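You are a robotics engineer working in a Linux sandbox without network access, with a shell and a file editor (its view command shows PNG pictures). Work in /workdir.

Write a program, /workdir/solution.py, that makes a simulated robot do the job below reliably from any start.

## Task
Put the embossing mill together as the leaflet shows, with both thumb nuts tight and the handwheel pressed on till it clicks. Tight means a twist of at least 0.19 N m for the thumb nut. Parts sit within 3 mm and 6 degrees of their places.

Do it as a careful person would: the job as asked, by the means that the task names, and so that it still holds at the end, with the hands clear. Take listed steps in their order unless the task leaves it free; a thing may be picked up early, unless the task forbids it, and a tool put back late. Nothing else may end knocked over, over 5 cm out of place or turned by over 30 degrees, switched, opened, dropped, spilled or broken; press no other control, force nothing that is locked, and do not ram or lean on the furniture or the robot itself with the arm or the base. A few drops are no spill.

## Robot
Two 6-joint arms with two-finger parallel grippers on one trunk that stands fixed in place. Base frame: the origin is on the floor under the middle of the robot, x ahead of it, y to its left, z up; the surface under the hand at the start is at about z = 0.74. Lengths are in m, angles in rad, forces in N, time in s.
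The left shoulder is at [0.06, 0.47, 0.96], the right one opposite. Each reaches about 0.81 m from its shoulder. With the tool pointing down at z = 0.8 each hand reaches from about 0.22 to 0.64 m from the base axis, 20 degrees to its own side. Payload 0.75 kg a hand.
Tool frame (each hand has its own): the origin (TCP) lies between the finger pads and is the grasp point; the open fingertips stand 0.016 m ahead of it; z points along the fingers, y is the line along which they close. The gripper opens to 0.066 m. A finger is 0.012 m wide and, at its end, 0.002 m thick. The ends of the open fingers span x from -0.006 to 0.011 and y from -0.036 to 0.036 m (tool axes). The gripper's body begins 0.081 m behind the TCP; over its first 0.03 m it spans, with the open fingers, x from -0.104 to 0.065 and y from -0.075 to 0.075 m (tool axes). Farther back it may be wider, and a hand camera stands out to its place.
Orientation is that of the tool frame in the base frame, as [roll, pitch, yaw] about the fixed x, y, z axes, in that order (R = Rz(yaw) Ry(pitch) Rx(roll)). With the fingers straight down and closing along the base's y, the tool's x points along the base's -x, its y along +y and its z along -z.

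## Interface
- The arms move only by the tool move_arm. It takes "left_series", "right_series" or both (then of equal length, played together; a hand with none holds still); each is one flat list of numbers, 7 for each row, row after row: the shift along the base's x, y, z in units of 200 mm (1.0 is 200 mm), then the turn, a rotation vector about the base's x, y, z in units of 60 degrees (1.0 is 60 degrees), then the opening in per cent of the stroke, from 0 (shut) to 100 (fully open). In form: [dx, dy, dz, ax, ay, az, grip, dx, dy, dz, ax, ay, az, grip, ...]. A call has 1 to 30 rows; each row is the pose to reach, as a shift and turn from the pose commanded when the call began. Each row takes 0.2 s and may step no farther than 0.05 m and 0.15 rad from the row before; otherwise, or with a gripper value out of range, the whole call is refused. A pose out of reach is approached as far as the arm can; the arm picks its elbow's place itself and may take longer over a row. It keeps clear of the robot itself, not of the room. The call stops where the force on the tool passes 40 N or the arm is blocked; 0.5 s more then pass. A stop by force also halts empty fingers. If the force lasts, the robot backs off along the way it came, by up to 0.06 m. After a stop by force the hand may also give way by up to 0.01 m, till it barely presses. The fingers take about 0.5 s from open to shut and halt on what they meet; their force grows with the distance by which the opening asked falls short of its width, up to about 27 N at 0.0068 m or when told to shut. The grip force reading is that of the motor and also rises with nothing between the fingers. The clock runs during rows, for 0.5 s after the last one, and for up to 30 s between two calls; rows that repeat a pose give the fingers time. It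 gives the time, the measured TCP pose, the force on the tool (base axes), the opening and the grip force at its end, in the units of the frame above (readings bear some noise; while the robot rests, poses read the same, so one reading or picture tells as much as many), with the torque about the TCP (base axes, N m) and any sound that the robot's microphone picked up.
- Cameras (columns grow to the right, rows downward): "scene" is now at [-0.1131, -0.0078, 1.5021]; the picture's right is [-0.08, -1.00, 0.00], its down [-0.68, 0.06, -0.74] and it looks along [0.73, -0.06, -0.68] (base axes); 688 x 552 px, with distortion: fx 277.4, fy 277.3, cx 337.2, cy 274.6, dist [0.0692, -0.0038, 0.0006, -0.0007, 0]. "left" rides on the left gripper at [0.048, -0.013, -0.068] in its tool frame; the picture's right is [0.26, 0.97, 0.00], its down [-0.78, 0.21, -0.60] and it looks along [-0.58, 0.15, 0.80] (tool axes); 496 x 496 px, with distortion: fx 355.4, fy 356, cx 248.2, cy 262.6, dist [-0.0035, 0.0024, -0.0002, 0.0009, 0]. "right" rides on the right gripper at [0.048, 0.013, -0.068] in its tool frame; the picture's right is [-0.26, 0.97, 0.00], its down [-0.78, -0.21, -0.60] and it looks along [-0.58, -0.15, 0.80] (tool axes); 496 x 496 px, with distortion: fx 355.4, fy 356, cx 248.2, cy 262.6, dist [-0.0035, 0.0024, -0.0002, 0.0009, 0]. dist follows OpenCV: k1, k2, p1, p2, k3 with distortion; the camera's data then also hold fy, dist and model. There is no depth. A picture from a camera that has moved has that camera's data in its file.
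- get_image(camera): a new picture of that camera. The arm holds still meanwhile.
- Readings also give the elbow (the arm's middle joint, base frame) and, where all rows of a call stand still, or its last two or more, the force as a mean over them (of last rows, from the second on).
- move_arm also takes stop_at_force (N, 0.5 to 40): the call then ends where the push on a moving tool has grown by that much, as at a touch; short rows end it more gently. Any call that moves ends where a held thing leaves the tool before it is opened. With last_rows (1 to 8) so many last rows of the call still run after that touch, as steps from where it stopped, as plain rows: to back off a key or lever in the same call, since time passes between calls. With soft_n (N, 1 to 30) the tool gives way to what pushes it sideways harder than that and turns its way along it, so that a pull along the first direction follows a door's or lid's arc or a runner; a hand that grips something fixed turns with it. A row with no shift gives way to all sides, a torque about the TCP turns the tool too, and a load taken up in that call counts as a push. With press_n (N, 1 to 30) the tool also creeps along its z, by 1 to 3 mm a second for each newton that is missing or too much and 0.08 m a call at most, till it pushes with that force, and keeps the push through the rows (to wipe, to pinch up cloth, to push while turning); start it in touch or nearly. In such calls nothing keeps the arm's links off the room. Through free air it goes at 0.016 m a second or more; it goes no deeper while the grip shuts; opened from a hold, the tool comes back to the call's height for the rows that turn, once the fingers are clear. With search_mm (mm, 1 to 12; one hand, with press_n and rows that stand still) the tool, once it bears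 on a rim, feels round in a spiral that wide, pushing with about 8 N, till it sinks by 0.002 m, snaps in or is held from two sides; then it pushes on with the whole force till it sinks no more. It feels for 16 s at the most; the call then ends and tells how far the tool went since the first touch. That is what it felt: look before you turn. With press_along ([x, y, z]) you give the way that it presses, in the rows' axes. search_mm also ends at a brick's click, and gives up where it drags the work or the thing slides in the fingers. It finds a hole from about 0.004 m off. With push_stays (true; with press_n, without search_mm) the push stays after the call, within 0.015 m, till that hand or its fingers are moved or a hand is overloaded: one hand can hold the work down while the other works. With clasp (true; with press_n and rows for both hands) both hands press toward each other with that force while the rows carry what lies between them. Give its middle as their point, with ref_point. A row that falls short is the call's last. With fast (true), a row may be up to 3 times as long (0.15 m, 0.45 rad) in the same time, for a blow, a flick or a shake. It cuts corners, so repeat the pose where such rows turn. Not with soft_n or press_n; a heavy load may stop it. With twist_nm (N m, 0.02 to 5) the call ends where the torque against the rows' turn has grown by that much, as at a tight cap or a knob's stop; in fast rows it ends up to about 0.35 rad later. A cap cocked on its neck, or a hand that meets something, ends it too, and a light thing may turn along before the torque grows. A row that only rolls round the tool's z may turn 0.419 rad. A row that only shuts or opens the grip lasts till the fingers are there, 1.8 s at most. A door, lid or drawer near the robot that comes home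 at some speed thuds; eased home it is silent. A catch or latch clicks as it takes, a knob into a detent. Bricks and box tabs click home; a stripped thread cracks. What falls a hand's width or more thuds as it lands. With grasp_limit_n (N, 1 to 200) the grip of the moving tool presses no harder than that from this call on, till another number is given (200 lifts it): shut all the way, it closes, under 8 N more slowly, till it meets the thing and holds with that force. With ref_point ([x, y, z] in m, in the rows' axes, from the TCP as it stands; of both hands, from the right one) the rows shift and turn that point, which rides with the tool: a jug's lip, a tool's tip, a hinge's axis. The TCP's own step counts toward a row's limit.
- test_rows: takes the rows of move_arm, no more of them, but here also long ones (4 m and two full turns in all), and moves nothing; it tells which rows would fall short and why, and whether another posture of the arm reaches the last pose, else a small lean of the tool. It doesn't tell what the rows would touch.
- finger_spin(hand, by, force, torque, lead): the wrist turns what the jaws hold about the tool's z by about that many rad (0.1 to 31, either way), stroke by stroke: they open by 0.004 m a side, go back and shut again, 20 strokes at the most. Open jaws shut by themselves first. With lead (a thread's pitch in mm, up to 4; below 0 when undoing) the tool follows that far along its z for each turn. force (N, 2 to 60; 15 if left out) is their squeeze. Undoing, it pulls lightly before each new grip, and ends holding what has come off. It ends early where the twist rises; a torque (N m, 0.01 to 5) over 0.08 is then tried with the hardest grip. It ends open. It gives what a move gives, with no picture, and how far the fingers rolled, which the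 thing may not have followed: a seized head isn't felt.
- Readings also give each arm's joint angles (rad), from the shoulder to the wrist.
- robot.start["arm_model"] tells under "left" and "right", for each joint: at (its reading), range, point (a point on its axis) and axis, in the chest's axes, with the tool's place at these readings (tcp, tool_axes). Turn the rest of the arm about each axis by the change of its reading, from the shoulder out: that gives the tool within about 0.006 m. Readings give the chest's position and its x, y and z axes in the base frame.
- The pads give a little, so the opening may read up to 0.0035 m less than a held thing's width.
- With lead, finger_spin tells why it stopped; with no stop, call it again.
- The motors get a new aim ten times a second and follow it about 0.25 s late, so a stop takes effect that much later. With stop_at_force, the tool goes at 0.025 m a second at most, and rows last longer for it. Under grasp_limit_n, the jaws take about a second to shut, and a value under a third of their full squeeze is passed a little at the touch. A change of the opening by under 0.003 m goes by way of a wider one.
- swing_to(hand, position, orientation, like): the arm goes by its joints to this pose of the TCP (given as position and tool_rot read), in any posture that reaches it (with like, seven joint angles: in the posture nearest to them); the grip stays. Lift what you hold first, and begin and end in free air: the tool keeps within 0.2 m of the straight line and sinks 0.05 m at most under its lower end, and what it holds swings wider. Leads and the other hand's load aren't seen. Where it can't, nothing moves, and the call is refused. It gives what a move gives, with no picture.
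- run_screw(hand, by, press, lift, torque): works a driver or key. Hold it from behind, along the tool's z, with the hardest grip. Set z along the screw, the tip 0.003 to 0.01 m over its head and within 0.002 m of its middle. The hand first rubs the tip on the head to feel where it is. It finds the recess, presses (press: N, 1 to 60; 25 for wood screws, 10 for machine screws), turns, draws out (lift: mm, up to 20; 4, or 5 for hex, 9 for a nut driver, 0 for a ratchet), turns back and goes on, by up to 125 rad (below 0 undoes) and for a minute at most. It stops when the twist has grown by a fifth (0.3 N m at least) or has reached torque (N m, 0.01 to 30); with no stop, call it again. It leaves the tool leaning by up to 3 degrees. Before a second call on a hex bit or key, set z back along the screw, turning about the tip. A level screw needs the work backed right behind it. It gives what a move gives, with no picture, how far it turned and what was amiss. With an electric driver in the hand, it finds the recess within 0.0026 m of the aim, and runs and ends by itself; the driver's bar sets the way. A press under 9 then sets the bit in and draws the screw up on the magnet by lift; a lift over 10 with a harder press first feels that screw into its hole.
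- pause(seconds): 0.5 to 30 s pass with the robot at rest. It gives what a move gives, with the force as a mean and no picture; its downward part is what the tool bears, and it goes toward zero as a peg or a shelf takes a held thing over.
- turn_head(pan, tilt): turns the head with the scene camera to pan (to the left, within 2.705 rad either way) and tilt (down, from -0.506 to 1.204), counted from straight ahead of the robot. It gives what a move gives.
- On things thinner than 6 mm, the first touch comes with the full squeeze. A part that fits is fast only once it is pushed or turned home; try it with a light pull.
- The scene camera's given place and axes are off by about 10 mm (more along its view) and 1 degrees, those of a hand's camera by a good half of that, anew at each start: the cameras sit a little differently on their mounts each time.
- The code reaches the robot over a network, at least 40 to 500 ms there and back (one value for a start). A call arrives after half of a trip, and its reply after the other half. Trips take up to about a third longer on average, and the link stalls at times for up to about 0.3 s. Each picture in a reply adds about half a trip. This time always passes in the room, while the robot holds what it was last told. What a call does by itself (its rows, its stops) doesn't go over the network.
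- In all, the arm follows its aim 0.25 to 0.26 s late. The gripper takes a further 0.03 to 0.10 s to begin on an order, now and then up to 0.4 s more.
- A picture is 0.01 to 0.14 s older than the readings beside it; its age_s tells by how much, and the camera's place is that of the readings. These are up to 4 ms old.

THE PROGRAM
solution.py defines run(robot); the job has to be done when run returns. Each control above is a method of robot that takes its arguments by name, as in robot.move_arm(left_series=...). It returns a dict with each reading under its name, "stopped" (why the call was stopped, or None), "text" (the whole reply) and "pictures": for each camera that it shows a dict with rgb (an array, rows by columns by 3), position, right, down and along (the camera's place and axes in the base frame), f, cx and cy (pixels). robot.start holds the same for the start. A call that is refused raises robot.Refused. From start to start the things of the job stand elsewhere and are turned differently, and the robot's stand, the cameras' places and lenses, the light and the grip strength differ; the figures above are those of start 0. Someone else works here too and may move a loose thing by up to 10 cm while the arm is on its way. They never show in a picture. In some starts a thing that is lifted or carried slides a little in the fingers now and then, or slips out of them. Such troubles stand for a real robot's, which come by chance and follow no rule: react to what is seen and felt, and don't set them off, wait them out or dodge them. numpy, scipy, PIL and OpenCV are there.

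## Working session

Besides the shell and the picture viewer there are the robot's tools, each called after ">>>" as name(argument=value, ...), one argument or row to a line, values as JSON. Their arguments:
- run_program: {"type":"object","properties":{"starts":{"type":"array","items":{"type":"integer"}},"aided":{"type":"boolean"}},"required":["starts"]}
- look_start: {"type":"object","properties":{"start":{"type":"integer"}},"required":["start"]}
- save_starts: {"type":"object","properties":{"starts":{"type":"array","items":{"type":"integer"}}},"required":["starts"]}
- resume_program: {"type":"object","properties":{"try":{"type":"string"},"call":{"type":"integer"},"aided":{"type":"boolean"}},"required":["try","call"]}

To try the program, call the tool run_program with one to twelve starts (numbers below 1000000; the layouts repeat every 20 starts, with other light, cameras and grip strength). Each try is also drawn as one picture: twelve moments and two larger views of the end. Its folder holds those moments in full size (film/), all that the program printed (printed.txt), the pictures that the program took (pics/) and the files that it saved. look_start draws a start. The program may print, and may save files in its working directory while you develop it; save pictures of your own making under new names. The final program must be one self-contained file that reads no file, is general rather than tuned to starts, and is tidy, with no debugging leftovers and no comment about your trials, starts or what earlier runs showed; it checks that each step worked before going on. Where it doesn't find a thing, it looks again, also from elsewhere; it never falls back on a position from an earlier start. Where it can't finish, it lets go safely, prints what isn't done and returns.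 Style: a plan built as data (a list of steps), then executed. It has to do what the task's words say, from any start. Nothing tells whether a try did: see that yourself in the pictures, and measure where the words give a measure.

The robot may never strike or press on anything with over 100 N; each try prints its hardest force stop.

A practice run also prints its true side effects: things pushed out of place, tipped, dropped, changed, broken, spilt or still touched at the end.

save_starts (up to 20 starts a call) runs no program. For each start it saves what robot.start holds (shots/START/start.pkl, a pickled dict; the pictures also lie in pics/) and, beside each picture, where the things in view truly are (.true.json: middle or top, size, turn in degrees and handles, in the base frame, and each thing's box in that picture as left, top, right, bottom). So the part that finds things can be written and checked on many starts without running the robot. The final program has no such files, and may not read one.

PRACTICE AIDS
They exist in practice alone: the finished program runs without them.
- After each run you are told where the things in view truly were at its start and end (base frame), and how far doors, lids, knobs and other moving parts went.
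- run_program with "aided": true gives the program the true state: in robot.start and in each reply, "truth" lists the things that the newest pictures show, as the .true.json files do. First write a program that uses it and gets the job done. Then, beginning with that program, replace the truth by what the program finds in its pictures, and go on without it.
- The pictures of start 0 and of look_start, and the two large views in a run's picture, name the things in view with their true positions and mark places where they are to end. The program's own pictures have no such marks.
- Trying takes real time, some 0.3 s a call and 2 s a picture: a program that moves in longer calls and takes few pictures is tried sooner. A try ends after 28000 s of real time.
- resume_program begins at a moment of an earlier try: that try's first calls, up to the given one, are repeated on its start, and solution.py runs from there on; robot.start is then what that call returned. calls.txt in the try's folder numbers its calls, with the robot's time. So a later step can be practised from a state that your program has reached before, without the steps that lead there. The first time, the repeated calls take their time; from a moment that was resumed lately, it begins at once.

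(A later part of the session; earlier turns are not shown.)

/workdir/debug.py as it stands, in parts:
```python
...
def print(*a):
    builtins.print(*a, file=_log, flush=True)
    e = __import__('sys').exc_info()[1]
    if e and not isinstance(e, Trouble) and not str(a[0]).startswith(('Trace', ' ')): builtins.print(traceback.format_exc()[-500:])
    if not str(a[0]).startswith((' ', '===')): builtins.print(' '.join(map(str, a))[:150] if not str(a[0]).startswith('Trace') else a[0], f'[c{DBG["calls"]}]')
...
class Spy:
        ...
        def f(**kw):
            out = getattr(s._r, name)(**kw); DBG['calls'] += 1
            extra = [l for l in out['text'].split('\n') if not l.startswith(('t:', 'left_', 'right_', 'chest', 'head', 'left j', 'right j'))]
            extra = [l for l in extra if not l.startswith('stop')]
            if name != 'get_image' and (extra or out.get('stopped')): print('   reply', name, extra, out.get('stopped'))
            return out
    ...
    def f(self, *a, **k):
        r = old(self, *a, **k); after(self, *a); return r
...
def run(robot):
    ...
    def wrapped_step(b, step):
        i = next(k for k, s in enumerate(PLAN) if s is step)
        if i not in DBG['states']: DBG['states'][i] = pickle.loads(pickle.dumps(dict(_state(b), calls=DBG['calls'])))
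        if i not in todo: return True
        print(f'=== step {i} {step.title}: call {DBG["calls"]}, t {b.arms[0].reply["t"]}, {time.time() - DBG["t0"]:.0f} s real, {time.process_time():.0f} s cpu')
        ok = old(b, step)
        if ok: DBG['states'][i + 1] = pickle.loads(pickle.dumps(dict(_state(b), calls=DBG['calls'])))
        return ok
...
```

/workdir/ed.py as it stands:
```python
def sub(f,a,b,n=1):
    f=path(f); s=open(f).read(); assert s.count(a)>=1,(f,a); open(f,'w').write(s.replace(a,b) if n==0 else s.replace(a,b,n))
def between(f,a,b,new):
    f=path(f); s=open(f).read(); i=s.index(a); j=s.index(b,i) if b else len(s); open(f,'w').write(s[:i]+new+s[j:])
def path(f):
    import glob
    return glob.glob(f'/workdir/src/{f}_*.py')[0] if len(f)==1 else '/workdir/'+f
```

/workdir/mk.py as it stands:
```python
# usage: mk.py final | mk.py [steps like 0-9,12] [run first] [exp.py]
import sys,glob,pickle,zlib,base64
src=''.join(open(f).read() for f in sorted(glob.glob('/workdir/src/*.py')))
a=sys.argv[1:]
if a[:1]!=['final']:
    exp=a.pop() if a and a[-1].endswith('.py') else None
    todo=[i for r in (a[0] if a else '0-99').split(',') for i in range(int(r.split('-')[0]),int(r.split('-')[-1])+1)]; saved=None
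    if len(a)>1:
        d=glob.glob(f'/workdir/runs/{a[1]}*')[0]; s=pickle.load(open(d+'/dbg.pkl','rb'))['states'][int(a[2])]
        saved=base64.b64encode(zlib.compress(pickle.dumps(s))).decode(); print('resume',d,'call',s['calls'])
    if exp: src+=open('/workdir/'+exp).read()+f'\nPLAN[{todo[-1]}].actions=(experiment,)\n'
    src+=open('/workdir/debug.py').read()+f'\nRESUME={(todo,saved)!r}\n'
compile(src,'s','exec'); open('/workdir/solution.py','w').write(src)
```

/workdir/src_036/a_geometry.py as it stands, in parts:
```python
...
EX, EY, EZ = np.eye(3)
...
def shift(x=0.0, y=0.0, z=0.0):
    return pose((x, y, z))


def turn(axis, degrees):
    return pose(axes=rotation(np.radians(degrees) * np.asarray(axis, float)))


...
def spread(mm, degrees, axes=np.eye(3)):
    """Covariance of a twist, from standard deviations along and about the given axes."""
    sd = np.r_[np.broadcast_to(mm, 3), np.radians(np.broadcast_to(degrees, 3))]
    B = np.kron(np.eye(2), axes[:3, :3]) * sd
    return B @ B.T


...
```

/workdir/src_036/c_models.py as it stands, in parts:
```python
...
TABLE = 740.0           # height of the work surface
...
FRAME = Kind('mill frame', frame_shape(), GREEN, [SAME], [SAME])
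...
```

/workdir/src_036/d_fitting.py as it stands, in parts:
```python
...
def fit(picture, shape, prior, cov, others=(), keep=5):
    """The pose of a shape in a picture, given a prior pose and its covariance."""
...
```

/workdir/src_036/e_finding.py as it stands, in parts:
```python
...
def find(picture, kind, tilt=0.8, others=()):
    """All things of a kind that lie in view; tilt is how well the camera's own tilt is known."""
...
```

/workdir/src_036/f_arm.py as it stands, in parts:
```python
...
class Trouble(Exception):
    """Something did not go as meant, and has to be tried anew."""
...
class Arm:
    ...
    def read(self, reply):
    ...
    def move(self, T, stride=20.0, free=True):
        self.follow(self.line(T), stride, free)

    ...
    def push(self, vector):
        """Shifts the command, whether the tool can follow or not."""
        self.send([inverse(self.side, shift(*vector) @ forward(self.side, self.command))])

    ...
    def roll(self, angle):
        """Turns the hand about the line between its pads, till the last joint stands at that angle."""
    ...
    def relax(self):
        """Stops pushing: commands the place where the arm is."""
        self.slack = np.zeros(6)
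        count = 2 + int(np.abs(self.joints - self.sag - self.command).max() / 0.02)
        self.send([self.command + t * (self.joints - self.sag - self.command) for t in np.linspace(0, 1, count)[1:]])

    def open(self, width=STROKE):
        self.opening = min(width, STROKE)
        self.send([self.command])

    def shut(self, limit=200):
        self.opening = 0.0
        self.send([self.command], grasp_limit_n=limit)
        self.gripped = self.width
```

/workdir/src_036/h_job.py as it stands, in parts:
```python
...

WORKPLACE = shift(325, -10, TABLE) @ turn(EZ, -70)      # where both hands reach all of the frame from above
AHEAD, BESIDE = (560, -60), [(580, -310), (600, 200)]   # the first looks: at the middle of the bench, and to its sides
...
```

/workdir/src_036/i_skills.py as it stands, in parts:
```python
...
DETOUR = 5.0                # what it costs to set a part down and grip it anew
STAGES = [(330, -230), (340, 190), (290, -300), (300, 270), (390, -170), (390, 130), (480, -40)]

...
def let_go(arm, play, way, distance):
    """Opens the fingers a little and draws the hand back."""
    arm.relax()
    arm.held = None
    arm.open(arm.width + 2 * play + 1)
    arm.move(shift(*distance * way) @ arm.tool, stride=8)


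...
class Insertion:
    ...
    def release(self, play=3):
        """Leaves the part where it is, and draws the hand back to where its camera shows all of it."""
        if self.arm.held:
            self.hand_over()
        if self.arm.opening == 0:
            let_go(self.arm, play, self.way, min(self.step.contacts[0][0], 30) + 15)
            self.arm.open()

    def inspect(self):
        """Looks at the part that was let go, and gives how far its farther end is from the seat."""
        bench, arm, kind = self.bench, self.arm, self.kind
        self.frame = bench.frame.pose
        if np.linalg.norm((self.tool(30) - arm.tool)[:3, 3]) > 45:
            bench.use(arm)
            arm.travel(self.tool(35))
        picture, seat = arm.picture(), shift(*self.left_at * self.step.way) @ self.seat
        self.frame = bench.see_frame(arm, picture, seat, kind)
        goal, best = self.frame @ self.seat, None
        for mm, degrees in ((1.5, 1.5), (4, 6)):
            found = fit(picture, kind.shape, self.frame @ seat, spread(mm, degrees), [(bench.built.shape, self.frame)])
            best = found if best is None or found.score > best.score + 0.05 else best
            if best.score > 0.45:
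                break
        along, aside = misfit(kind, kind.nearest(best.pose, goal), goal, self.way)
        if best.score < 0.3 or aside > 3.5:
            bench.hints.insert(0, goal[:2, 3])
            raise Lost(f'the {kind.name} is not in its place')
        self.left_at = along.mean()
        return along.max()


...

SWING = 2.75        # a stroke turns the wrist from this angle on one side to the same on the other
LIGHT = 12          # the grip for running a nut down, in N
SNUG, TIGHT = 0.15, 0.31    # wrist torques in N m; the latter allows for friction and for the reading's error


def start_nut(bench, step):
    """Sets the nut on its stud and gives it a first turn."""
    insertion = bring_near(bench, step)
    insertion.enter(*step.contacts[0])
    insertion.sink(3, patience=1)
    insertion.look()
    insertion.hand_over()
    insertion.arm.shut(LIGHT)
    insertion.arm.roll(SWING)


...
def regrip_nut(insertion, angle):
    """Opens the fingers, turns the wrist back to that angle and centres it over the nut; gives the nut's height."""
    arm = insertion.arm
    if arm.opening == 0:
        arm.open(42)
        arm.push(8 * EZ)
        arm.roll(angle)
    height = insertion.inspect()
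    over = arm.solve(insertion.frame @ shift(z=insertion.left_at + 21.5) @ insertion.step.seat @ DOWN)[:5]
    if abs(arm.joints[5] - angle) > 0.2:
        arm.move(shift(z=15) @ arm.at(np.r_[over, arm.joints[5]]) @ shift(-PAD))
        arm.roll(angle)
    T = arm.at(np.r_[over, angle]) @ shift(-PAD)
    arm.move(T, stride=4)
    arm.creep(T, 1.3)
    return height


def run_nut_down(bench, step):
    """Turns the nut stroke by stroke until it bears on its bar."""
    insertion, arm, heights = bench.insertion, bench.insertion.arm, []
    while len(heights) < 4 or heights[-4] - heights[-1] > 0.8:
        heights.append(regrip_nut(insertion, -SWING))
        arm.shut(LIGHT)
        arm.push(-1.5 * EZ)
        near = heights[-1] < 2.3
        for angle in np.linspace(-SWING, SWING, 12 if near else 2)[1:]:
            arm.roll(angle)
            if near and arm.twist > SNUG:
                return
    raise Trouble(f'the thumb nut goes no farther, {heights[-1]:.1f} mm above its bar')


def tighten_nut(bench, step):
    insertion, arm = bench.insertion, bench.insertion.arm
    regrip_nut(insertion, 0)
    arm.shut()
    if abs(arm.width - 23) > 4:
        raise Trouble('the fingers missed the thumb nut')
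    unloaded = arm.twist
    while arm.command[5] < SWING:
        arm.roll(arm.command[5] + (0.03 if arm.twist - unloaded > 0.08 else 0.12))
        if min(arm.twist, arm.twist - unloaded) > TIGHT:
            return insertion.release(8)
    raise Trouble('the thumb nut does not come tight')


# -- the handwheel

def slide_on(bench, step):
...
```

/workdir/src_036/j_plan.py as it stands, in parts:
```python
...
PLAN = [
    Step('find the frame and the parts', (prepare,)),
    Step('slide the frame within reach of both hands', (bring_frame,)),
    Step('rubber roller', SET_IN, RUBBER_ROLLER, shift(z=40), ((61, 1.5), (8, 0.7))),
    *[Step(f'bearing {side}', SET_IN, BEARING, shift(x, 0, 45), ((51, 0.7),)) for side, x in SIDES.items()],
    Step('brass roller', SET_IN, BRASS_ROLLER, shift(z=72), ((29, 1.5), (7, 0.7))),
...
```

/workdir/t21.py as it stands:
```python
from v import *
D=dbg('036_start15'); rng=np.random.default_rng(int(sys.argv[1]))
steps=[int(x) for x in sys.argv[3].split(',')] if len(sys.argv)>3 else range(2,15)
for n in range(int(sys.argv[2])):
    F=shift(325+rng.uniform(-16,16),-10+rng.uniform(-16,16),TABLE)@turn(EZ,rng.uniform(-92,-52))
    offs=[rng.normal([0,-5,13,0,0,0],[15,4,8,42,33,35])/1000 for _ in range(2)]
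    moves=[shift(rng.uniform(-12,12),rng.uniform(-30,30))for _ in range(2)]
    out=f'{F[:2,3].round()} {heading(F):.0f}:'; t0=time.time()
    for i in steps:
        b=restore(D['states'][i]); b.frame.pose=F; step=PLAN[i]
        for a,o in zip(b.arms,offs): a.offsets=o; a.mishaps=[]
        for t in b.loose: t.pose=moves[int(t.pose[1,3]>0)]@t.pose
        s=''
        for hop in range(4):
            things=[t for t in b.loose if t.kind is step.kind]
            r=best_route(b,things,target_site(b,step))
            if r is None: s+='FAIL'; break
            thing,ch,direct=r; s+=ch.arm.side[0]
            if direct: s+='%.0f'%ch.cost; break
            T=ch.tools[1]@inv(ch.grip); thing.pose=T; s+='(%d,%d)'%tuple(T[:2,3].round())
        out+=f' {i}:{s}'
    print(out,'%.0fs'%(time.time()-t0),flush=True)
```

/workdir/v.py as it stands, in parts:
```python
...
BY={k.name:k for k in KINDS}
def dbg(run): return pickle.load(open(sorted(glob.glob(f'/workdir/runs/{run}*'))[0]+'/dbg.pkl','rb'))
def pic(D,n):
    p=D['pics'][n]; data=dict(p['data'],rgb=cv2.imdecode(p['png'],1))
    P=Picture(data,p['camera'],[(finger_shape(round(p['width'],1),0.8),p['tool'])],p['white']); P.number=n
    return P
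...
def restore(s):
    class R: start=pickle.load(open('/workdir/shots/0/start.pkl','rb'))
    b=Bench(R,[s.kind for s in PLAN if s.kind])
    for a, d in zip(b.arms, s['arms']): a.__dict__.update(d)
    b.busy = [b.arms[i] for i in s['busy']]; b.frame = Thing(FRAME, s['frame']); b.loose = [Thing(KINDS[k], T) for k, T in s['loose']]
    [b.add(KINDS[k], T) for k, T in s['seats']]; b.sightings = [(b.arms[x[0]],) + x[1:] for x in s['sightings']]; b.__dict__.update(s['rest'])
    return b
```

```bash
cd /workdir; cat o1.txt o2.txt; nproc; top -bn1 | head -12
```

```text
[325.   4.] -86: 2:l5 3:r2 4:r1 5:l0 6:r5 7:r4 8:r7 9:r2 10:FAIL 11:r(330,-230)r2 12:l6 13:l2 14:r1 68s
[317.  -2.] -81: 2:l4 3:r1 4:r1 5:l0 6:r5 7:r4 8:r6 9:r3 10:FAIL 11:r(330,-230)r1 12:l5 13:l2 14:r1 64s
[311.  -5.] -58: 2:l3 3:r1 4:r1 5:l0 6:r4 7:r5 8:r3 9:r3 10:r(330,-230)r4 11:r(330,-230)r1 12:l3 13:l2 14:r1 22s
[337. -11.] -81: 2:l2 3:r1 4:r1 5:l0 6:r5 7:r4 8:r6 9:r3 10:FAIL 11:r(330,-230)r1 12:l11 13:l2 14:r1 71s
[338.   0.] -57: 2:l3 3:r1 4:r1 5:l0 6:r4 7:r5 8:r5 9:r4 10:FAIL 11:r(330,-230)r1 12:l3 13:l2 14:r1 33s
[312.  -6.] -77: 2:l4 3:r1 4:r1 5:l0 6:r4 7:r4 8:r4 9:r2 10:r(330,-230)r7 11:r(330,-230)r1 12:l4 13:l2 14:r1 31s
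[313. -14.] -75: 2:l4 3:r1 4:r1 5:l0 6:r4 7:r4 8:r4 9:r2 10:r(330,-230)r4 11:r(330,-230)r1 12:l5 13:l2 14:r1 19s
[334.  -2.] -68: 2:l4 3:r1 4:r1 5:l0 6:r5 7:r5 8:r6 9:r4 10:FAIL 11:r(330,-230)r1 12:l4 13:l2 14:r1 37s
[336. -22.] -63: 2:l6 3:r1 4:r1 5:l1 6:r4 7:r5 8:r3 9:r3 10:r(330,-230)r4 11:r(330,-230)r1 12:l5 13:l3 14:r1 26s
[330. -14.] -77: 2:l4 3:r1 4:r1 5:l0 6:r4 7:r4 8:r4 9:r4 10:r(330,-230)r7 11:r(330,-230)r1 12:l7 13:l2 14:r1 66s
[321.  -2.] -91: 2:l5 3:r2 4:r1 5:l0 6:r5 7:r4 8:r7 9:r3 10:FAIL 11:r(330,-230)r1 12:l9 13:l2 14:r1 76s
[340.  -9.] -61: 2:l3 3:r1 4:r1 5:l0 6:r4 7:r5 8:r4 9:r3 10:r(330,-230)r9 11:r(330,-230)r1 12:l4 13:l2 14:r1 30s
[315.  -9.] -74: 2:l2 3:r1 4:r1 5:l0 6:r4 7:r4 8:r4 9:r2 10:r(330,-230)r6 11:r(330,-230)r1 12:l4 13:l2 14:r1 24s
[317. -16.] -59: 2:l5 3:r1 4:r1 5:l0 6:r4 7:r5 8:r3 9:r4 10:r(330,-230)r3 11:r(330,-230)r1 12:l3 13:l2 14:r1 19s
[315. -15.] -72: 2:l3 3:r1 4:r1 5:l0 6:r4 7:r4 8:r3 9:r3 10:r(330,-230)r5 11:r(330,-230)r2 12:l4 13:l2 14:r1 17s
[337. -12.] -56: 2:l5 3:r1 4:r1 5:l0 6:r4 7:r5 8:r3 9:r4 10:r(330,-230)r5 11:r(330,-230)r1 12:l3 13:l3 14:r1 35s
[334. -13.] -84: 2:l3 3:r1 4:r1 5:l0 6:r5 7:r4 8:r6 9:r3 10:FAIL 11:r(330,-230)r2 12:l14 13:l2 14:r1 72s
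[316.  -4.] -70: 2:l3 3:r1 4:r1 5:l0 6:r4 7:r4 8:r4 9:r2 10:r(330,-230)r7 11:r(330,-230)r1 12:l4 13:l2 14:r1 31s
[309. -21.] -84: 2:l3 3:r1 4:r1 5:l0 6:r4 7:r4 8:r3 9:r3 10:r(330,-230)r3 11:r(330,-230)r2 12:l9 13:l2 14:r1 47s
[334. -24.] -53: 2:l3 3:r1 4:r1 5:l0 6:r4 7:r5 8:r3 9:r4 10:r(330,-230)r2 11:r(330,-230)r1 12:l3 13:l4 14:r1 19s
[327.  -3.] -84: 2:l4 3:r2 4:r1 5:l0 6:r5 7:r4 8:r6 9:r4 10:FAIL 11:r(330,-230)r2 12:l7 13:l2 14:r1 75s
[331. -23.] -73: 2:l4 3:r1 4:r1 5:l0 6:r4 7:r4 8:r3 9:r2 10:r(330,-230)r4 11:r(330,-230)r1 12:l9 13:l2 14:r1 59s
[330.   4.] -86: 2:l5 3:r2 4:r1 5:l0 6:r5 7:r4 8:r8 9:r4 10:FAIL 11:r(330,-230)r1 12:l7 13:l2 14:r1 79s
[332. -18.] -89: 2:l2 3:r1 4:r1 5:l0 6:r5 7:r4 8:r5 9:r4 10:r(330,-230)r8 11:r(330,-230)r2 12:l(480,-40)r8 13:l2 14:r1 58s
[320.  -5.] -63: 2:l5 3:r1 4:r1 5:l0 6:r4 7:r5 8:r4 9:r3 10:r(330,-230)r6 11:r(330,-230)r1 12:l3 13:l2 14:r1 36s
2
top - 03:56:14 up 10:35,  0 users,  load average: 2.01, 1.82, 1.40
Tasks: 84 total, 3 running, 81 sleep, 0 d-sleep, 0 stopped, 0 zombie
%Cpu(s): 97.6 us,  2.4 sy,  0.0 ni,  0.0 id,  0.0 wa,  0.0 hi,  0.0 si,  0.0 st 
MiB Mem :   3984.8 total,   3133.2 free,    717.3 used,    380.6 buff/cache     
MiB Swap:      0.0 total,      0.0 free,      0.0 used.   3267.4 avail Mem 

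  PID USER      PR  NI    VIRT    RES    SHR S  %CPU  %MEM     TIME+ COMMAND
 8311 agent     20   0  629820 230180  50544 R 102.2   5.6   9:39.59 python3.13
 8312 agent     20   0  632640 233056  50596 R 102.2   5.7   9:38.11 python3.13
    1 root      10 -10   68332  14792  10164 S   0.0   0.4   2:50.61 process_a+
    2 root      20   0       0      0      0 S   0.0   0.0   0:00.01 kthreadd
    3 root      20   0       0      0      0 S   0.0   0.0   0:00.00 pool_work+
```

```bash
cd /workdir && kill -- -$(cat /tmp/bash_jobs.1000/e6a1b7b046d6/pid); python3 - <<'E'
from ed import *
sub('i','STAGES = [(330, -230), (340, 190), (290, -300), (300, 270), (390, -170), (390, 130), (480, -40)]',
 'STAGES = [(330, -230), (290, 120), (340, 190), (450, 55), (290, -300), (300, 270), (390, -170), (480, -40)]')
E
sed -i 's/rng.uniform(-92,-52)/rng.uniform(-90,-50)/' t21.py; (timeout 280 python3 t21.py 1 14 10 > o1.txt 2>&1 &  timeout 280 python3 t21.py 2 14 10 > o2.txt 2>&1; wait); cat o1.txt o2.txt
```

```text
[325.   4.] -84: 10:r(450,55)l1 5s
[317.  -2.] -79: 10:r(450,55)l1 4s
[311.  -5.] -56: 10:r(330,-230)r4 7s
[337. -11.] -79: 10:r(290,120)l1 5s
[338.   0.] -55: 10:r(450,55)l1 6s
[312.  -6.] -75: 10:r(450,55)l1 11s
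[313. -14.] -73: 10:r(330,-230)r4 11s
[334.  -2.] -66: 10:r(450,55)l1 6s
[336. -22.] -61: 10:r(290,120)l1 10s
[330. -14.] -75: 10:r(450,55)l1 9s
[321.  -2.] -89: 10:r(450,55)l1 4s
[340.  -9.] -59: 10:r(290,120)l1 8s
[315.  -9.] -72: 10:r(330,-230)r6 21s
[330.  -7.] -89: 10:r(290,120)l1 5s
[317. -16.] -57: 10:r(330,-230)r3 7s
[315. -15.] -70: 10:r(330,-230)r4 6s
[337. -12.] -54: 10:r(290,120)l1 7s
[334. -13.] -82: 10:r(290,120)l1 5s
[316.  -4.] -68: 10:r(450,55)l1 10s
[309. -21.] -82: 10:r(330,-230)r3 11s
[334. -24.] -51: 10:r(330,-230)r2 10s
[327.  -3.] -82: 10:r(290,120)l3 6s
[331. -23.] -71: 10:r(290,120)l1 8s
[330.   4.] -84: 10:r(450,55)l1 4s
[332. -18.] -87: 10:r(290,120)l1 6s
[320.  -5.] -61: 10:r(330,-230)r6 19s
[314. -15.] -86: 10:r(330,-230)r6 20s
[319.   0.] -72: 10:r(450,55)l1 5s
```

```bash
cd /workdir && grep -A3 -E '^  P(116|117|122|123|124|126) ' runs/036_start17/log.txt | cut -c1-170; python3 v.py 036_start17 116 117 122 123 124 126
```

```text
  P116 left call 701 tool [318.81  48.   876.81] w 42.0
    fit mill frame 0.70 e83 d[ 0.05  0.49 -0.06 -0.27 -0.27  0.19] sd[0.15 0.17 0.26 0.16 0.16 0.12]
    fit thumb nut 0.73 e51 d[ 0.05 -0.57 -0.54  0.04 -0.02 -0.  ] sd[0.24 0.33 0.53 1.07 1.05 1.5 ]
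   inspect 5.3 (5.3) score 0.73 frame [324.91 -13.9 ] -63.2
--
  P117 left call 709 tool [320.06  52.52 864.19] w 41.6
    fit mill frame 0.69 e70 d[-0.03  0.01 -0.04 -0.37 -0.23  0.19] sd[0.16 0.17 0.26 0.15 0.17 0.13]
    fit thumb nut 0.67 e43 d[ 0.27 -1.27 -0.32 -0.    0.08 -0.  ] sd[0.24 0.35 0.41 0.88 0.89 1.5 ]
   inspect 5.0 (5.0) score 0.67 frame [324.65 -13.65] -63.1
--
  P122 left call 757 tool [318.93  52.66 873.88] w 41.6
    fit mill frame 0.71 e79 d[-0.74  1.3  -0.09 -0.24 -0.22  1.02] sd[0.16 0.17 0.26 0.16 0.16 0.13]
    fit thumb nut 0.73 e51 d[-0.04 -0.41 -0.11 -0.11  0.08 -0.  ] sd[0.24 0.3  0.49 1.09 1.07 1.5 ]
   inspect 2.8 (2.8) score 0.73 frame [323.08  -9.17] -61.4
--
  P123 left call 766 tool [315.41  54.21 873.09] w 41.8
    fit mill frame 0.69 e73 d[-0.02  0.59 -0.06 -0.22 -0.19  0.29] sd[0.16 0.17 0.26 0.16 0.16 0.13]
    fit thumb nut 0.74 e52 d[ 0.09 -0.62 -0.31  0.51  0.01  0.  ] sd[0.23 0.34 0.5  0.99 1.   1.5 ]
   inspect 2.5 (2.5) score 0.74 frame [322.87  -8.38] -61.1
--
  P124 left call 777 tool [314.    54.81 865.56] w 42.4
    fit mill frame 0.68 e70 d[-0.24 -0.53 -0.01 -0.33 -0.25 -0.04] sd[0.16 0.16 0.25 0.15 0.16 0.12]
    fit thumb nut 0.70 e47 d[ 0.23 -1.06 -0.6   0.17  0.08  0.  ] sd[0.23 0.37 0.45 0.92 0.91 1.5 ]
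   inspect 1.8 (1.9) score 0.70 frame [322.47  -8.71] -61.1
--
  P126 left call 793 tool [319.33  51.97 897.27] w 65.8
    fit mill frame 0.67 e142 d[-0.39 -0.24 -0.19  0.15 -0.27  0.04] sd[0.11 0.12 0.27 0.21 0.14 0.1 ]
    fit thumb nut 0.68 e44 d[-0.3   0.17 -0.93  0.25  0.08 -0.  ] sd[0.29 0.32 0.79 1.16 1.17 1.5 ]
   inspect 0.9 (1.0) score 0.68 frame [322.56  -6.37] -61.0
```

View /workdir/pics/m.png

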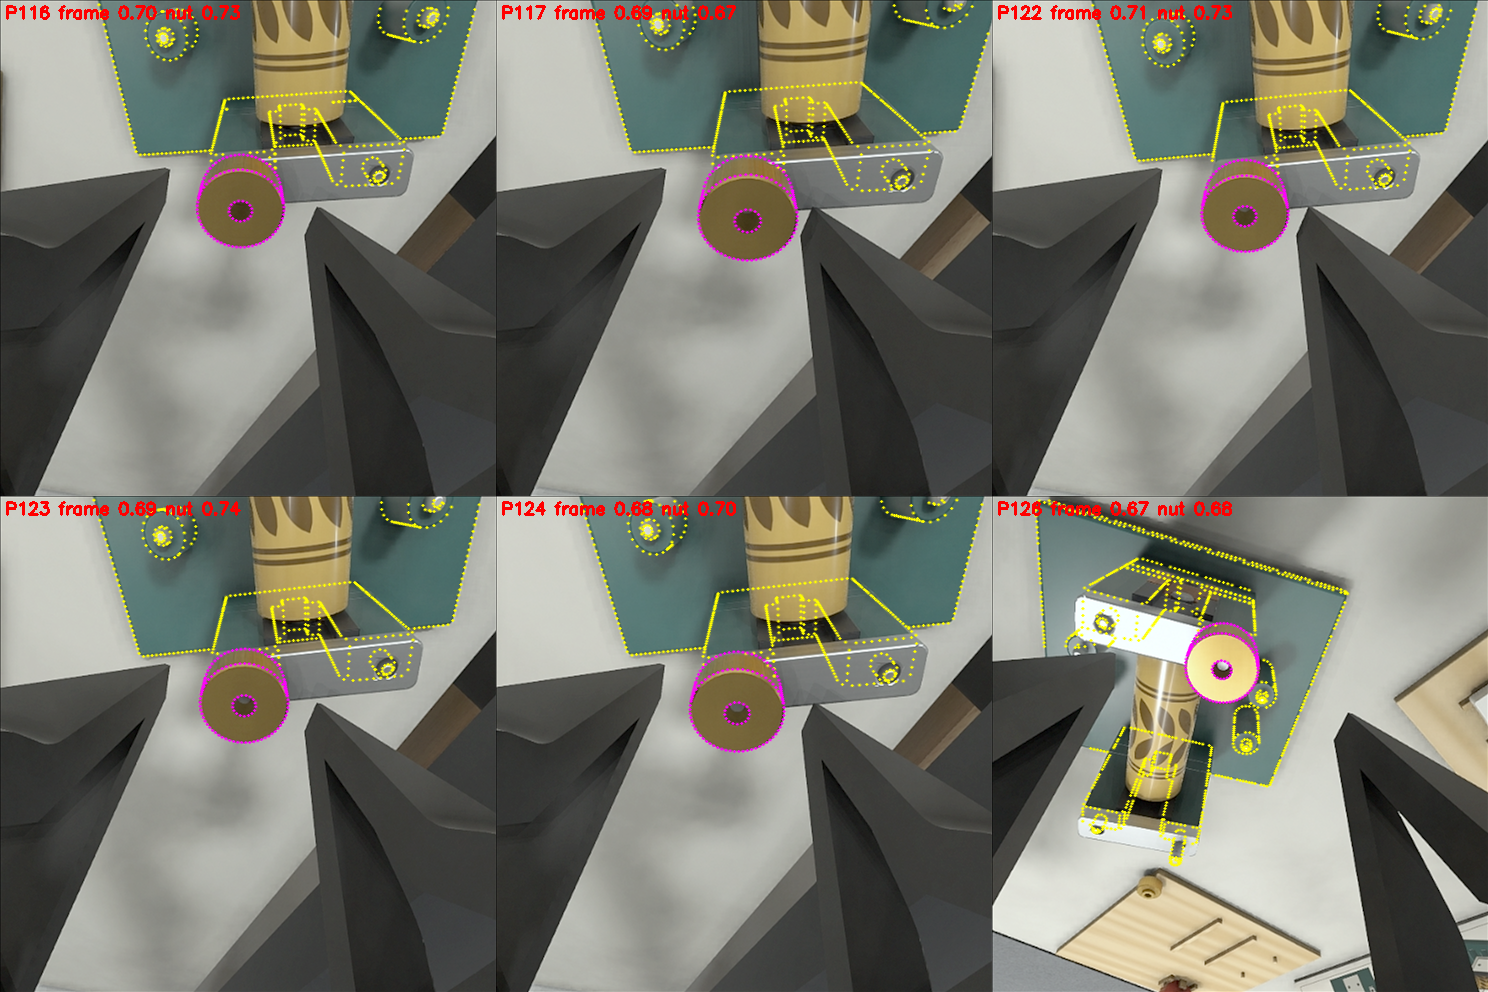

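```bash
cd /workdir && cat > t22.py <<'E'
from v import *
import re
for run in sys.argv[1:]:
    D=dbg(run); txt=open(glob.glob(f'runs/{run}')[0]+'/log.txt').read()
    for i in (10,11,12,13,3,6,8,5,2,14):
        part=txt[txt.index(f'=== step {i} '):]; part=part[:part.find(f'=== step {i+1} ')]
        ns=[int(n) for n in re.findall(r'  P(\d+) .*\n(?:    fit .*\n)+   inspect',part)]
        b=restore(D['states'][i]); step=PLAN[i]; out={}
        for n in ns:
            P=pic(D,n); fs=[f for f in D['fits'] if f['pic']==n]
            F=max((f for f in fs if f['name']==FRAME.name),key=lambda f:f['score'])['pose']; f=[f for f in fs if f['name']==step.kind.name][0]
            way=F[:3,:3]@step.way
            for sd in (1.5,0.5,0.25):
                r=fit(P,step.kind.shape,f['prior'],spread(sd+(1.5-sd)*step.way,1.5,F),[(b.built.shape,F)])
                out.setdefault(sd,[]).append('%.1f'%((r.pose-F@step.seat)[:3,3]@way))
        print(run[-2:],i,' | '.join(' '.join(v) for v in out.values()),flush=True)
E
(python3 t22.py 036_start15 036_start16 036_start17 > o1.txt 2>&1 & python3 t22.py 036_start18 036_start19 036_start20 036_start21 > o2.txt 2>&1; wait); cat o1.txt o2.txt | sort -k2,2n -s
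```

```text
15 2 -0.4 | -0.3 | -0.0
16 2 -0.5 | -0.4 | 0.5
17 2 0.1 | 0.1 | 0.2
18 2 -0.4 | -0.4 | 0.2
19 2 -0.4 | -0.3 | 0.1
20 2 -0.4 | -0.3 | -0.5
21 2 -0.7 | -0.6 | -0.2
15 3 0.1 | -0.0 | -0.1
16 3 0.0 | -0.0 | -0.1
17 3 0.1 | 0.3 | 0.4
18 3 0.5 | 0.2 | 0.1
19 3 0.6 | 0.4 | 0.3
20 3 0.1 | -0.1 | -0.3
21 3 -0.0 | -0.1 | -0.1
15 5 0.6 | 0.5 | -0.0
16 5 1.2 | 1.3 | 2.3
17 5 0.5 | 0.5 | 0.5
18 5 -0.1 | 0.6 | 0.5
19 5 1.1 | 0.6 | 0.5
20 5 1.2 | 0.9 | 0.9
21 5 0.7 | 0.7 | 0.4
15 6 0.1 | 0.2 | 0.2
16 6 -0.3 | -0.3 | -0.3
17 6 0.1 | 0.2 | 0.3
18 6 0.6 | 0.6 | 0.5
19 6 0.4 | 0.3 | 0.3
20 6 0.2 | 0.1 | 0.1
21 6 -0.1 | -0.1 | -0.2
15 8 -0.6 | 0.1 | 0.3
16 8 1.0 | 0.9 | 0.9
17 8 0.7 | 0.6 | 0.5
18 8 0.4 | 0.2 | 0.1
19 8 0.4 | 0.3 | 0.2
20 8 -0.2 | -0.3 | -0.3
21 8 -0.0 | 0.1 | 0.2
15 10 5.9 5.4 4.9 3.9 3.2 2.1 1.8 0.1 0.2 | 5.6 5.2 4.6 3.6 2.9 1.9 1.2 -0.3 0.1 | 5.2 4.9 4.4 3.3 2.7 1.6 0.9 -0.5 0.1
16 10 5.4 6.2 4.9 4.5 3.1 2.9 1.2 0.2 0.3 | 5.1 5.9 4.6 4.3 2.9 2.2 1.1 0.1 0.4 | 5.1 5.6 4.5 4.0 2.9 2.0 1.1 -0.1 0.5
17 10 5.7 5.8 5.3 5.0 3.8 2.9 2.8 2.5 1.8 0.9 0.4 0.2 0.0 -0.7 | 5.6 5.6 4.9 3.9 3.4 2.8 2.6 2.1 1.1 0.6 0.3 0.1 -0.2 -0.7 | 5.5 5.4 4.7 3.6 3.2 2.7 2.4 1.7 0.7 0.4 0.3 0.1 -0.4 -0.6
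18 10 6.2 6.2 5.5 4.7 3.8 2.8 1.7 1.5 0.6 0.2 | 5.6 5.5 5.3 3.8 3.5 2.1 1.0 1.1 0.3 -0.1 | 5.4 4.9 5.1 3.2 3.4 1.6 0.3 0.5 -0.2 -0.3
19 10 6.0 5.6 4.8 4.7 3.1 2.5 2.0 0.8 0.3 0.4 | 5.2 5.3 4.4 4.0 2.7 2.1 1.1 0.5 0.2 0.3 | 5.0 4.9 3.9 3.5 2.1 1.7 0.6 -0.0 0.1 0.2
20 10 6.0 5.7 4.9 3.7 3.5 2.7 2.0 0.5 0.2 | 5.8 5.2 4.6 3.4 2.7 1.9 1.2 0.3 0.2 | 5.6 4.8 4.1 2.9 2.2 1.2 0.9 0.2 0.1
21 10 6.0 5.7 4.8 3.8 3.0 2.3 1.2 0.0 0.4 | 6.0 5.1 4.4 3.4 2.6 1.8 1.6 -0.1 0.2 | 5.9 4.8 4.4 3.3 2.4 1.6 2.2 -0.2 0.1
15 11 6.2 5.4 4.7 3.7 3.0 2.2 1.6 0.6 0.5 | 6.0 5.2 4.5 3.4 2.7 1.9 1.1 0.2 0.2 | 5.8 4.8 4.2 3.2 2.2 1.7 0.8 -0.1 -0.1
16 11 6.4 5.3 4.7 3.6 2.8 1.9 1.1 -0.3 -0.1 | 6.3 5.3 4.6 3.6 2.7 1.8 1.1 -0.4 -0.2 | 6.3 5.3 4.5 3.5 2.7 1.8 1.0 -0.5 -0.2
17 11 6.0 5.5 4.6 3.8 2.7 2.0 1.0 0.7 0.6 | 6.0 5.4 4.5 3.6 2.6 1.9 0.9 0.4 -0.1 | 6.0 5.3 4.4 3.5 2.6 1.8 0.8 0.0 -0.7
18 11 6.3 5.4 4.6 3.9 3.5 2.1 1.4 0.8 0.2 0.2 -0.5 | 6.3 5.3 4.5 3.7 3.0 2.0 1.2 0.4 0.0 -0.2 -0.6 | 6.3 5.2 4.3 3.6 2.8 1.9 1.0 -0.2 -0.3 -0.6 -0.7
19 11 6.2 5.5 4.3 3.6 2.7 1.8 1.2 0.3 0.2 | 6.2 5.3 4.4 3.6 2.6 1.9 1.0 0.1 -0.1 | 6.2 5.2 4.5 3.6 2.6 1.9 0.9 -0.1 -0.5
20 11 6.1 5.4 4.6 3.6 2.9 1.9 0.9 -0.2 0.3 | 6.1 5.4 4.6 3.6 2.9 1.9 1.0 -0.5 0.1 | 6.1 5.5 4.6 3.6 2.9 1.9 1.0 -0.8 -0.1
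21 11 6.0 5.5 4.4 3.8 2.6 2.0 1.0 -0.6 -1.0 -0.9 | 6.0 5.4 4.4 3.7 2.5 1.8 0.8 -0.7 -0.9 -1.0 | 5.9 5.3 4.3 3.5 2.4 1.6 0.7 -0.8 -0.9 -1.0
15 12 0.2 | 0.2 | 0.1
16 12 0.4 | 0.4 | 0.4
17 12 -0.0 | -0.0 | -0.0
18 12 0.2 | 0.2 | 0.1
19 12 0.3 | 0.3 | 0.3
20 12 0.3 | 0.3 | 0.2
21 12 0.3 | 0.2 | 0.2
15 13 -0.2 | -0.3 | -0.3
16 13 0.3 | 0.3 | 0.3
17 13 -0.1 | -0.1 | -0.2
18 13 0.1 | 0.0 | -0.1
19 13 0.1 | 0.1 | 0.1
20 13 0.0 | 0.0 | 0.0
21 13 0.4 | 0.3 | 0.3
15 14 -0.0 | -0.2 | -0.6
16 14 0.1 | -0.1 | -0.3
17 14 0.4 | 0.2 | -0.3
18 14 -0.3 | -0.5 | -0.6
19 14 -0.3 | -0.5 | -0.8
20 14 -0.4 | -0.4 | -0.6
21 14 -0.1 | -0.3 | -0.4
```

```bash
cd /workdir && python3 - <<'E'
from ed import *
sub('i','''        for mm, degrees in ((1.5, 1.5), (4, 6)):
            found = fit(picture, kind.shape, self.frame @ seat, spread(mm, degrees), [(bench.built.shape, self.frame)])
''','''        for cov in (spread(0.5 + self.step.way, 1.5, self.frame), spread(4, 6)):
            found = fit(picture, kind.shape, self.frame @ seat, cov, [(bench.built.shape, self.frame)])
''')
between('i','SWING = 2.75','def start_nut','''SWING = 2.75                # a stroke turns the wrist from this angle on one side to the same on the other
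LIGHT = 12                  # the grip for running a nut down, in N
SNUG, TIGHT = 0.17, 0.30    # wrist torques in N m; the latter allows for friction and for the reading's error
WRIST_STIFFNESS = 8.6       # N m for each rad by which the last joint trails its command


''')
sub('i','''        arm.open(42)
        arm.push(8 * EZ)
''','''        arm.relax()
        arm.open(42)
''')
between('i','def run_nut_down','# -- the handwheel','''def run_nut_down(bench, step):
    """Turns the nut stroke by stroke until it bears on its bar.  The hand bears down, or it would ride up and off."""
    insertion, arm, heights = bench.insertion, bench.insertion.arm, []
    while len(heights) < 4 or heights[-4] - heights[-1] > 0.8:
        heights.append(regrip_nut(insertion, -SWING))
        near = heights[-1] < 1.9
        arm.shut(200 if near else LIGHT)
        arm.move(shift(z=-1.5) @ arm.tool, free=False)
        for angle in np.linspace(-SWING, SWING, 23 if near else 2)[1:]:
            arm.roll(angle)
            if near and arm.twist > SNUG:
                return
    raise Trouble(f'the thumb nut goes no farther, {heights[-1]:.1f} mm above its bar')


def tighten_nut(bench, step):
    """Turns the nut in small steps, till both the torque reading and the wrist's lag show that it is tight."""
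    insertion, arm = bench.insertion, bench.insertion.arm
    regrip_nut(insertion, 0)
    arm.shut()
    if abs(arm.width - 23) > 4:
        raise Trouble('the fingers missed the thumb nut')
    arm.relax()
    while arm.command[5] < SWING:
        arm.roll(arm.command[5] + (0.03 if arm.twist > 0.1 else 0.12))
        if min(arm.twist, WRIST_STIFFNESS * (arm.command - arm.joints + arm.sag)[5]) > TIGHT:
            return insertion.release(8)
    raise Trouble('the thumb nut does not come tight')


''')
sub('h','WORKPLACE = shift(325, -10, TABLE) @ turn(EZ, -70)','WORKPLACE = shift(325, -12, TABLE) @ turn(EZ, -66)')
E
cat > fi.sh <<'E'
#!/bin/bash
# fi.sh RUN : feel_in outcomes and calls per step
for d in runs/$1*; do echo -n "${d#runs/}: "; grep -E '^=== step|feel_in' $d/log.txt | sed -E 's/=== step ([0-9]+) .*call ([0-9]+),.*/| \1/; s/.*True in ([0-9]+) steps.*/\1/; s/.*False in.*/X/' | tr '\n' ' '; echo; done
E
chmod +x fi.sh; ./fi.sh 036; ./fi.sh 035; ./fi.sh 034
```

```text
036_start14: | 0 | 1 | 2 6 10 | 3 5 | 4 10 | 5 6 10 | 6 7 | 7 6 | 8 6 | 9 11 | 10 
036_start15: | 0 | 1 | 2 7 8 | 3 7 | 4 11 | 5 6 10 | 6 6 | 7 13 | 8 6 | 9 7 | 10 9 | 11 17 | 12 11 | 13 6 | 14 
036_start16: | 0 | 1 | 2 7 16 | 3 10 | 4 10 | 5 5 8 | 6 5 | 7 7 | 8 7 | 9 7 | 10 8 | 11 6 | 12 4 | 13 X 22 | 14 
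036_start17: | 0 | 1 | 2 7 9 | 3 6 | 4 7 | 5 7 21 6 | 6 5 | 7 11 | 8 9 | 9 10 | 10 9 | 11 11 | 12 14 | 13 19 | 14 
036_start18: | 0 | 1 | 2 6 10 | 3 10 | 4 11 | 5 6 10 | 6 8 | 7 9 | 8 8 | 9 8 | 10 7 | 11 11 | 12 X X 7 | 13 5 | 14 
036_start19: | 0 | 1 | 2 7 22 | 3 8 | 4 12 | 5 10 6 | 6 8 | 7 12 | 8 9 | 9 7 | 10 11 | 11 16 | 12 9 | 13 X 14 | 14 
036_start20: | 0 | 1 | 2 5 21 | 3 6 | 4 9 | 5 7 11 10 | 6 8 | 7 6 | 8 9 | 9 8 | 10 9 | 11 10 | 12 24 | 13 11 | 14 
036_start21: | 0 | 1 | 2 5 11 | 3 11 | 4 11 | 5 4 5 | 6 6 | 7 7 | 8 8 | 9 7 | 10 15 | 11 10 | 12 4 | 13 22 | 14 
035_start0: | 0 | 1 | 2 13 14 | 3 6 | 4 7 | 5 5 11 | 6 9 | 7 10 | 8 8 | 9 X 14 | 10 8 | 11 7 | 12 X X 10 | 13 23 | 14 
035_start1: | 0 | 1 | 2 6 10 7 | 3 9 | 4 7 | 5 13 4 | 6 10 | 7 12 | 8 10 | 9 8 | 10 8 | 11 11 | 12 15 | 13 15 | 14 
035_start2: | 0 | 1 | 2 4 7 | 3 10 | 4 10 | 5 6 9 | 6 9 | 7 12 | 8 8 | 9 8 | 10 12 | 11 11 | 12 15 | 13 15 | 14 
035_start3: | 0 | 1 | 2 8 13 | 3 9 | 4 7 | 5 5 9 | 6 8 | 7 11 | 8 9 | 9 15 | 10 7 | 11 7 | 12 14 | 13 X 24 | 14 
034_start0: | 0 | 1 | 2 
034_start1: | 0 | 1 | 2 
034_start2: | 0 | 1 | 2 
034_start3: | 0 | 1 | 2 
034_start4: | 0 | 1 | 2 
034_start5: | 0 | 1 | 2 
034_start6: | 0 | 1 | 2 
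034_start7: | 0 | 1 | 2 
```

```bash
cd /workdir && python3 mk.py 0-14
```

```text
(no output)
```

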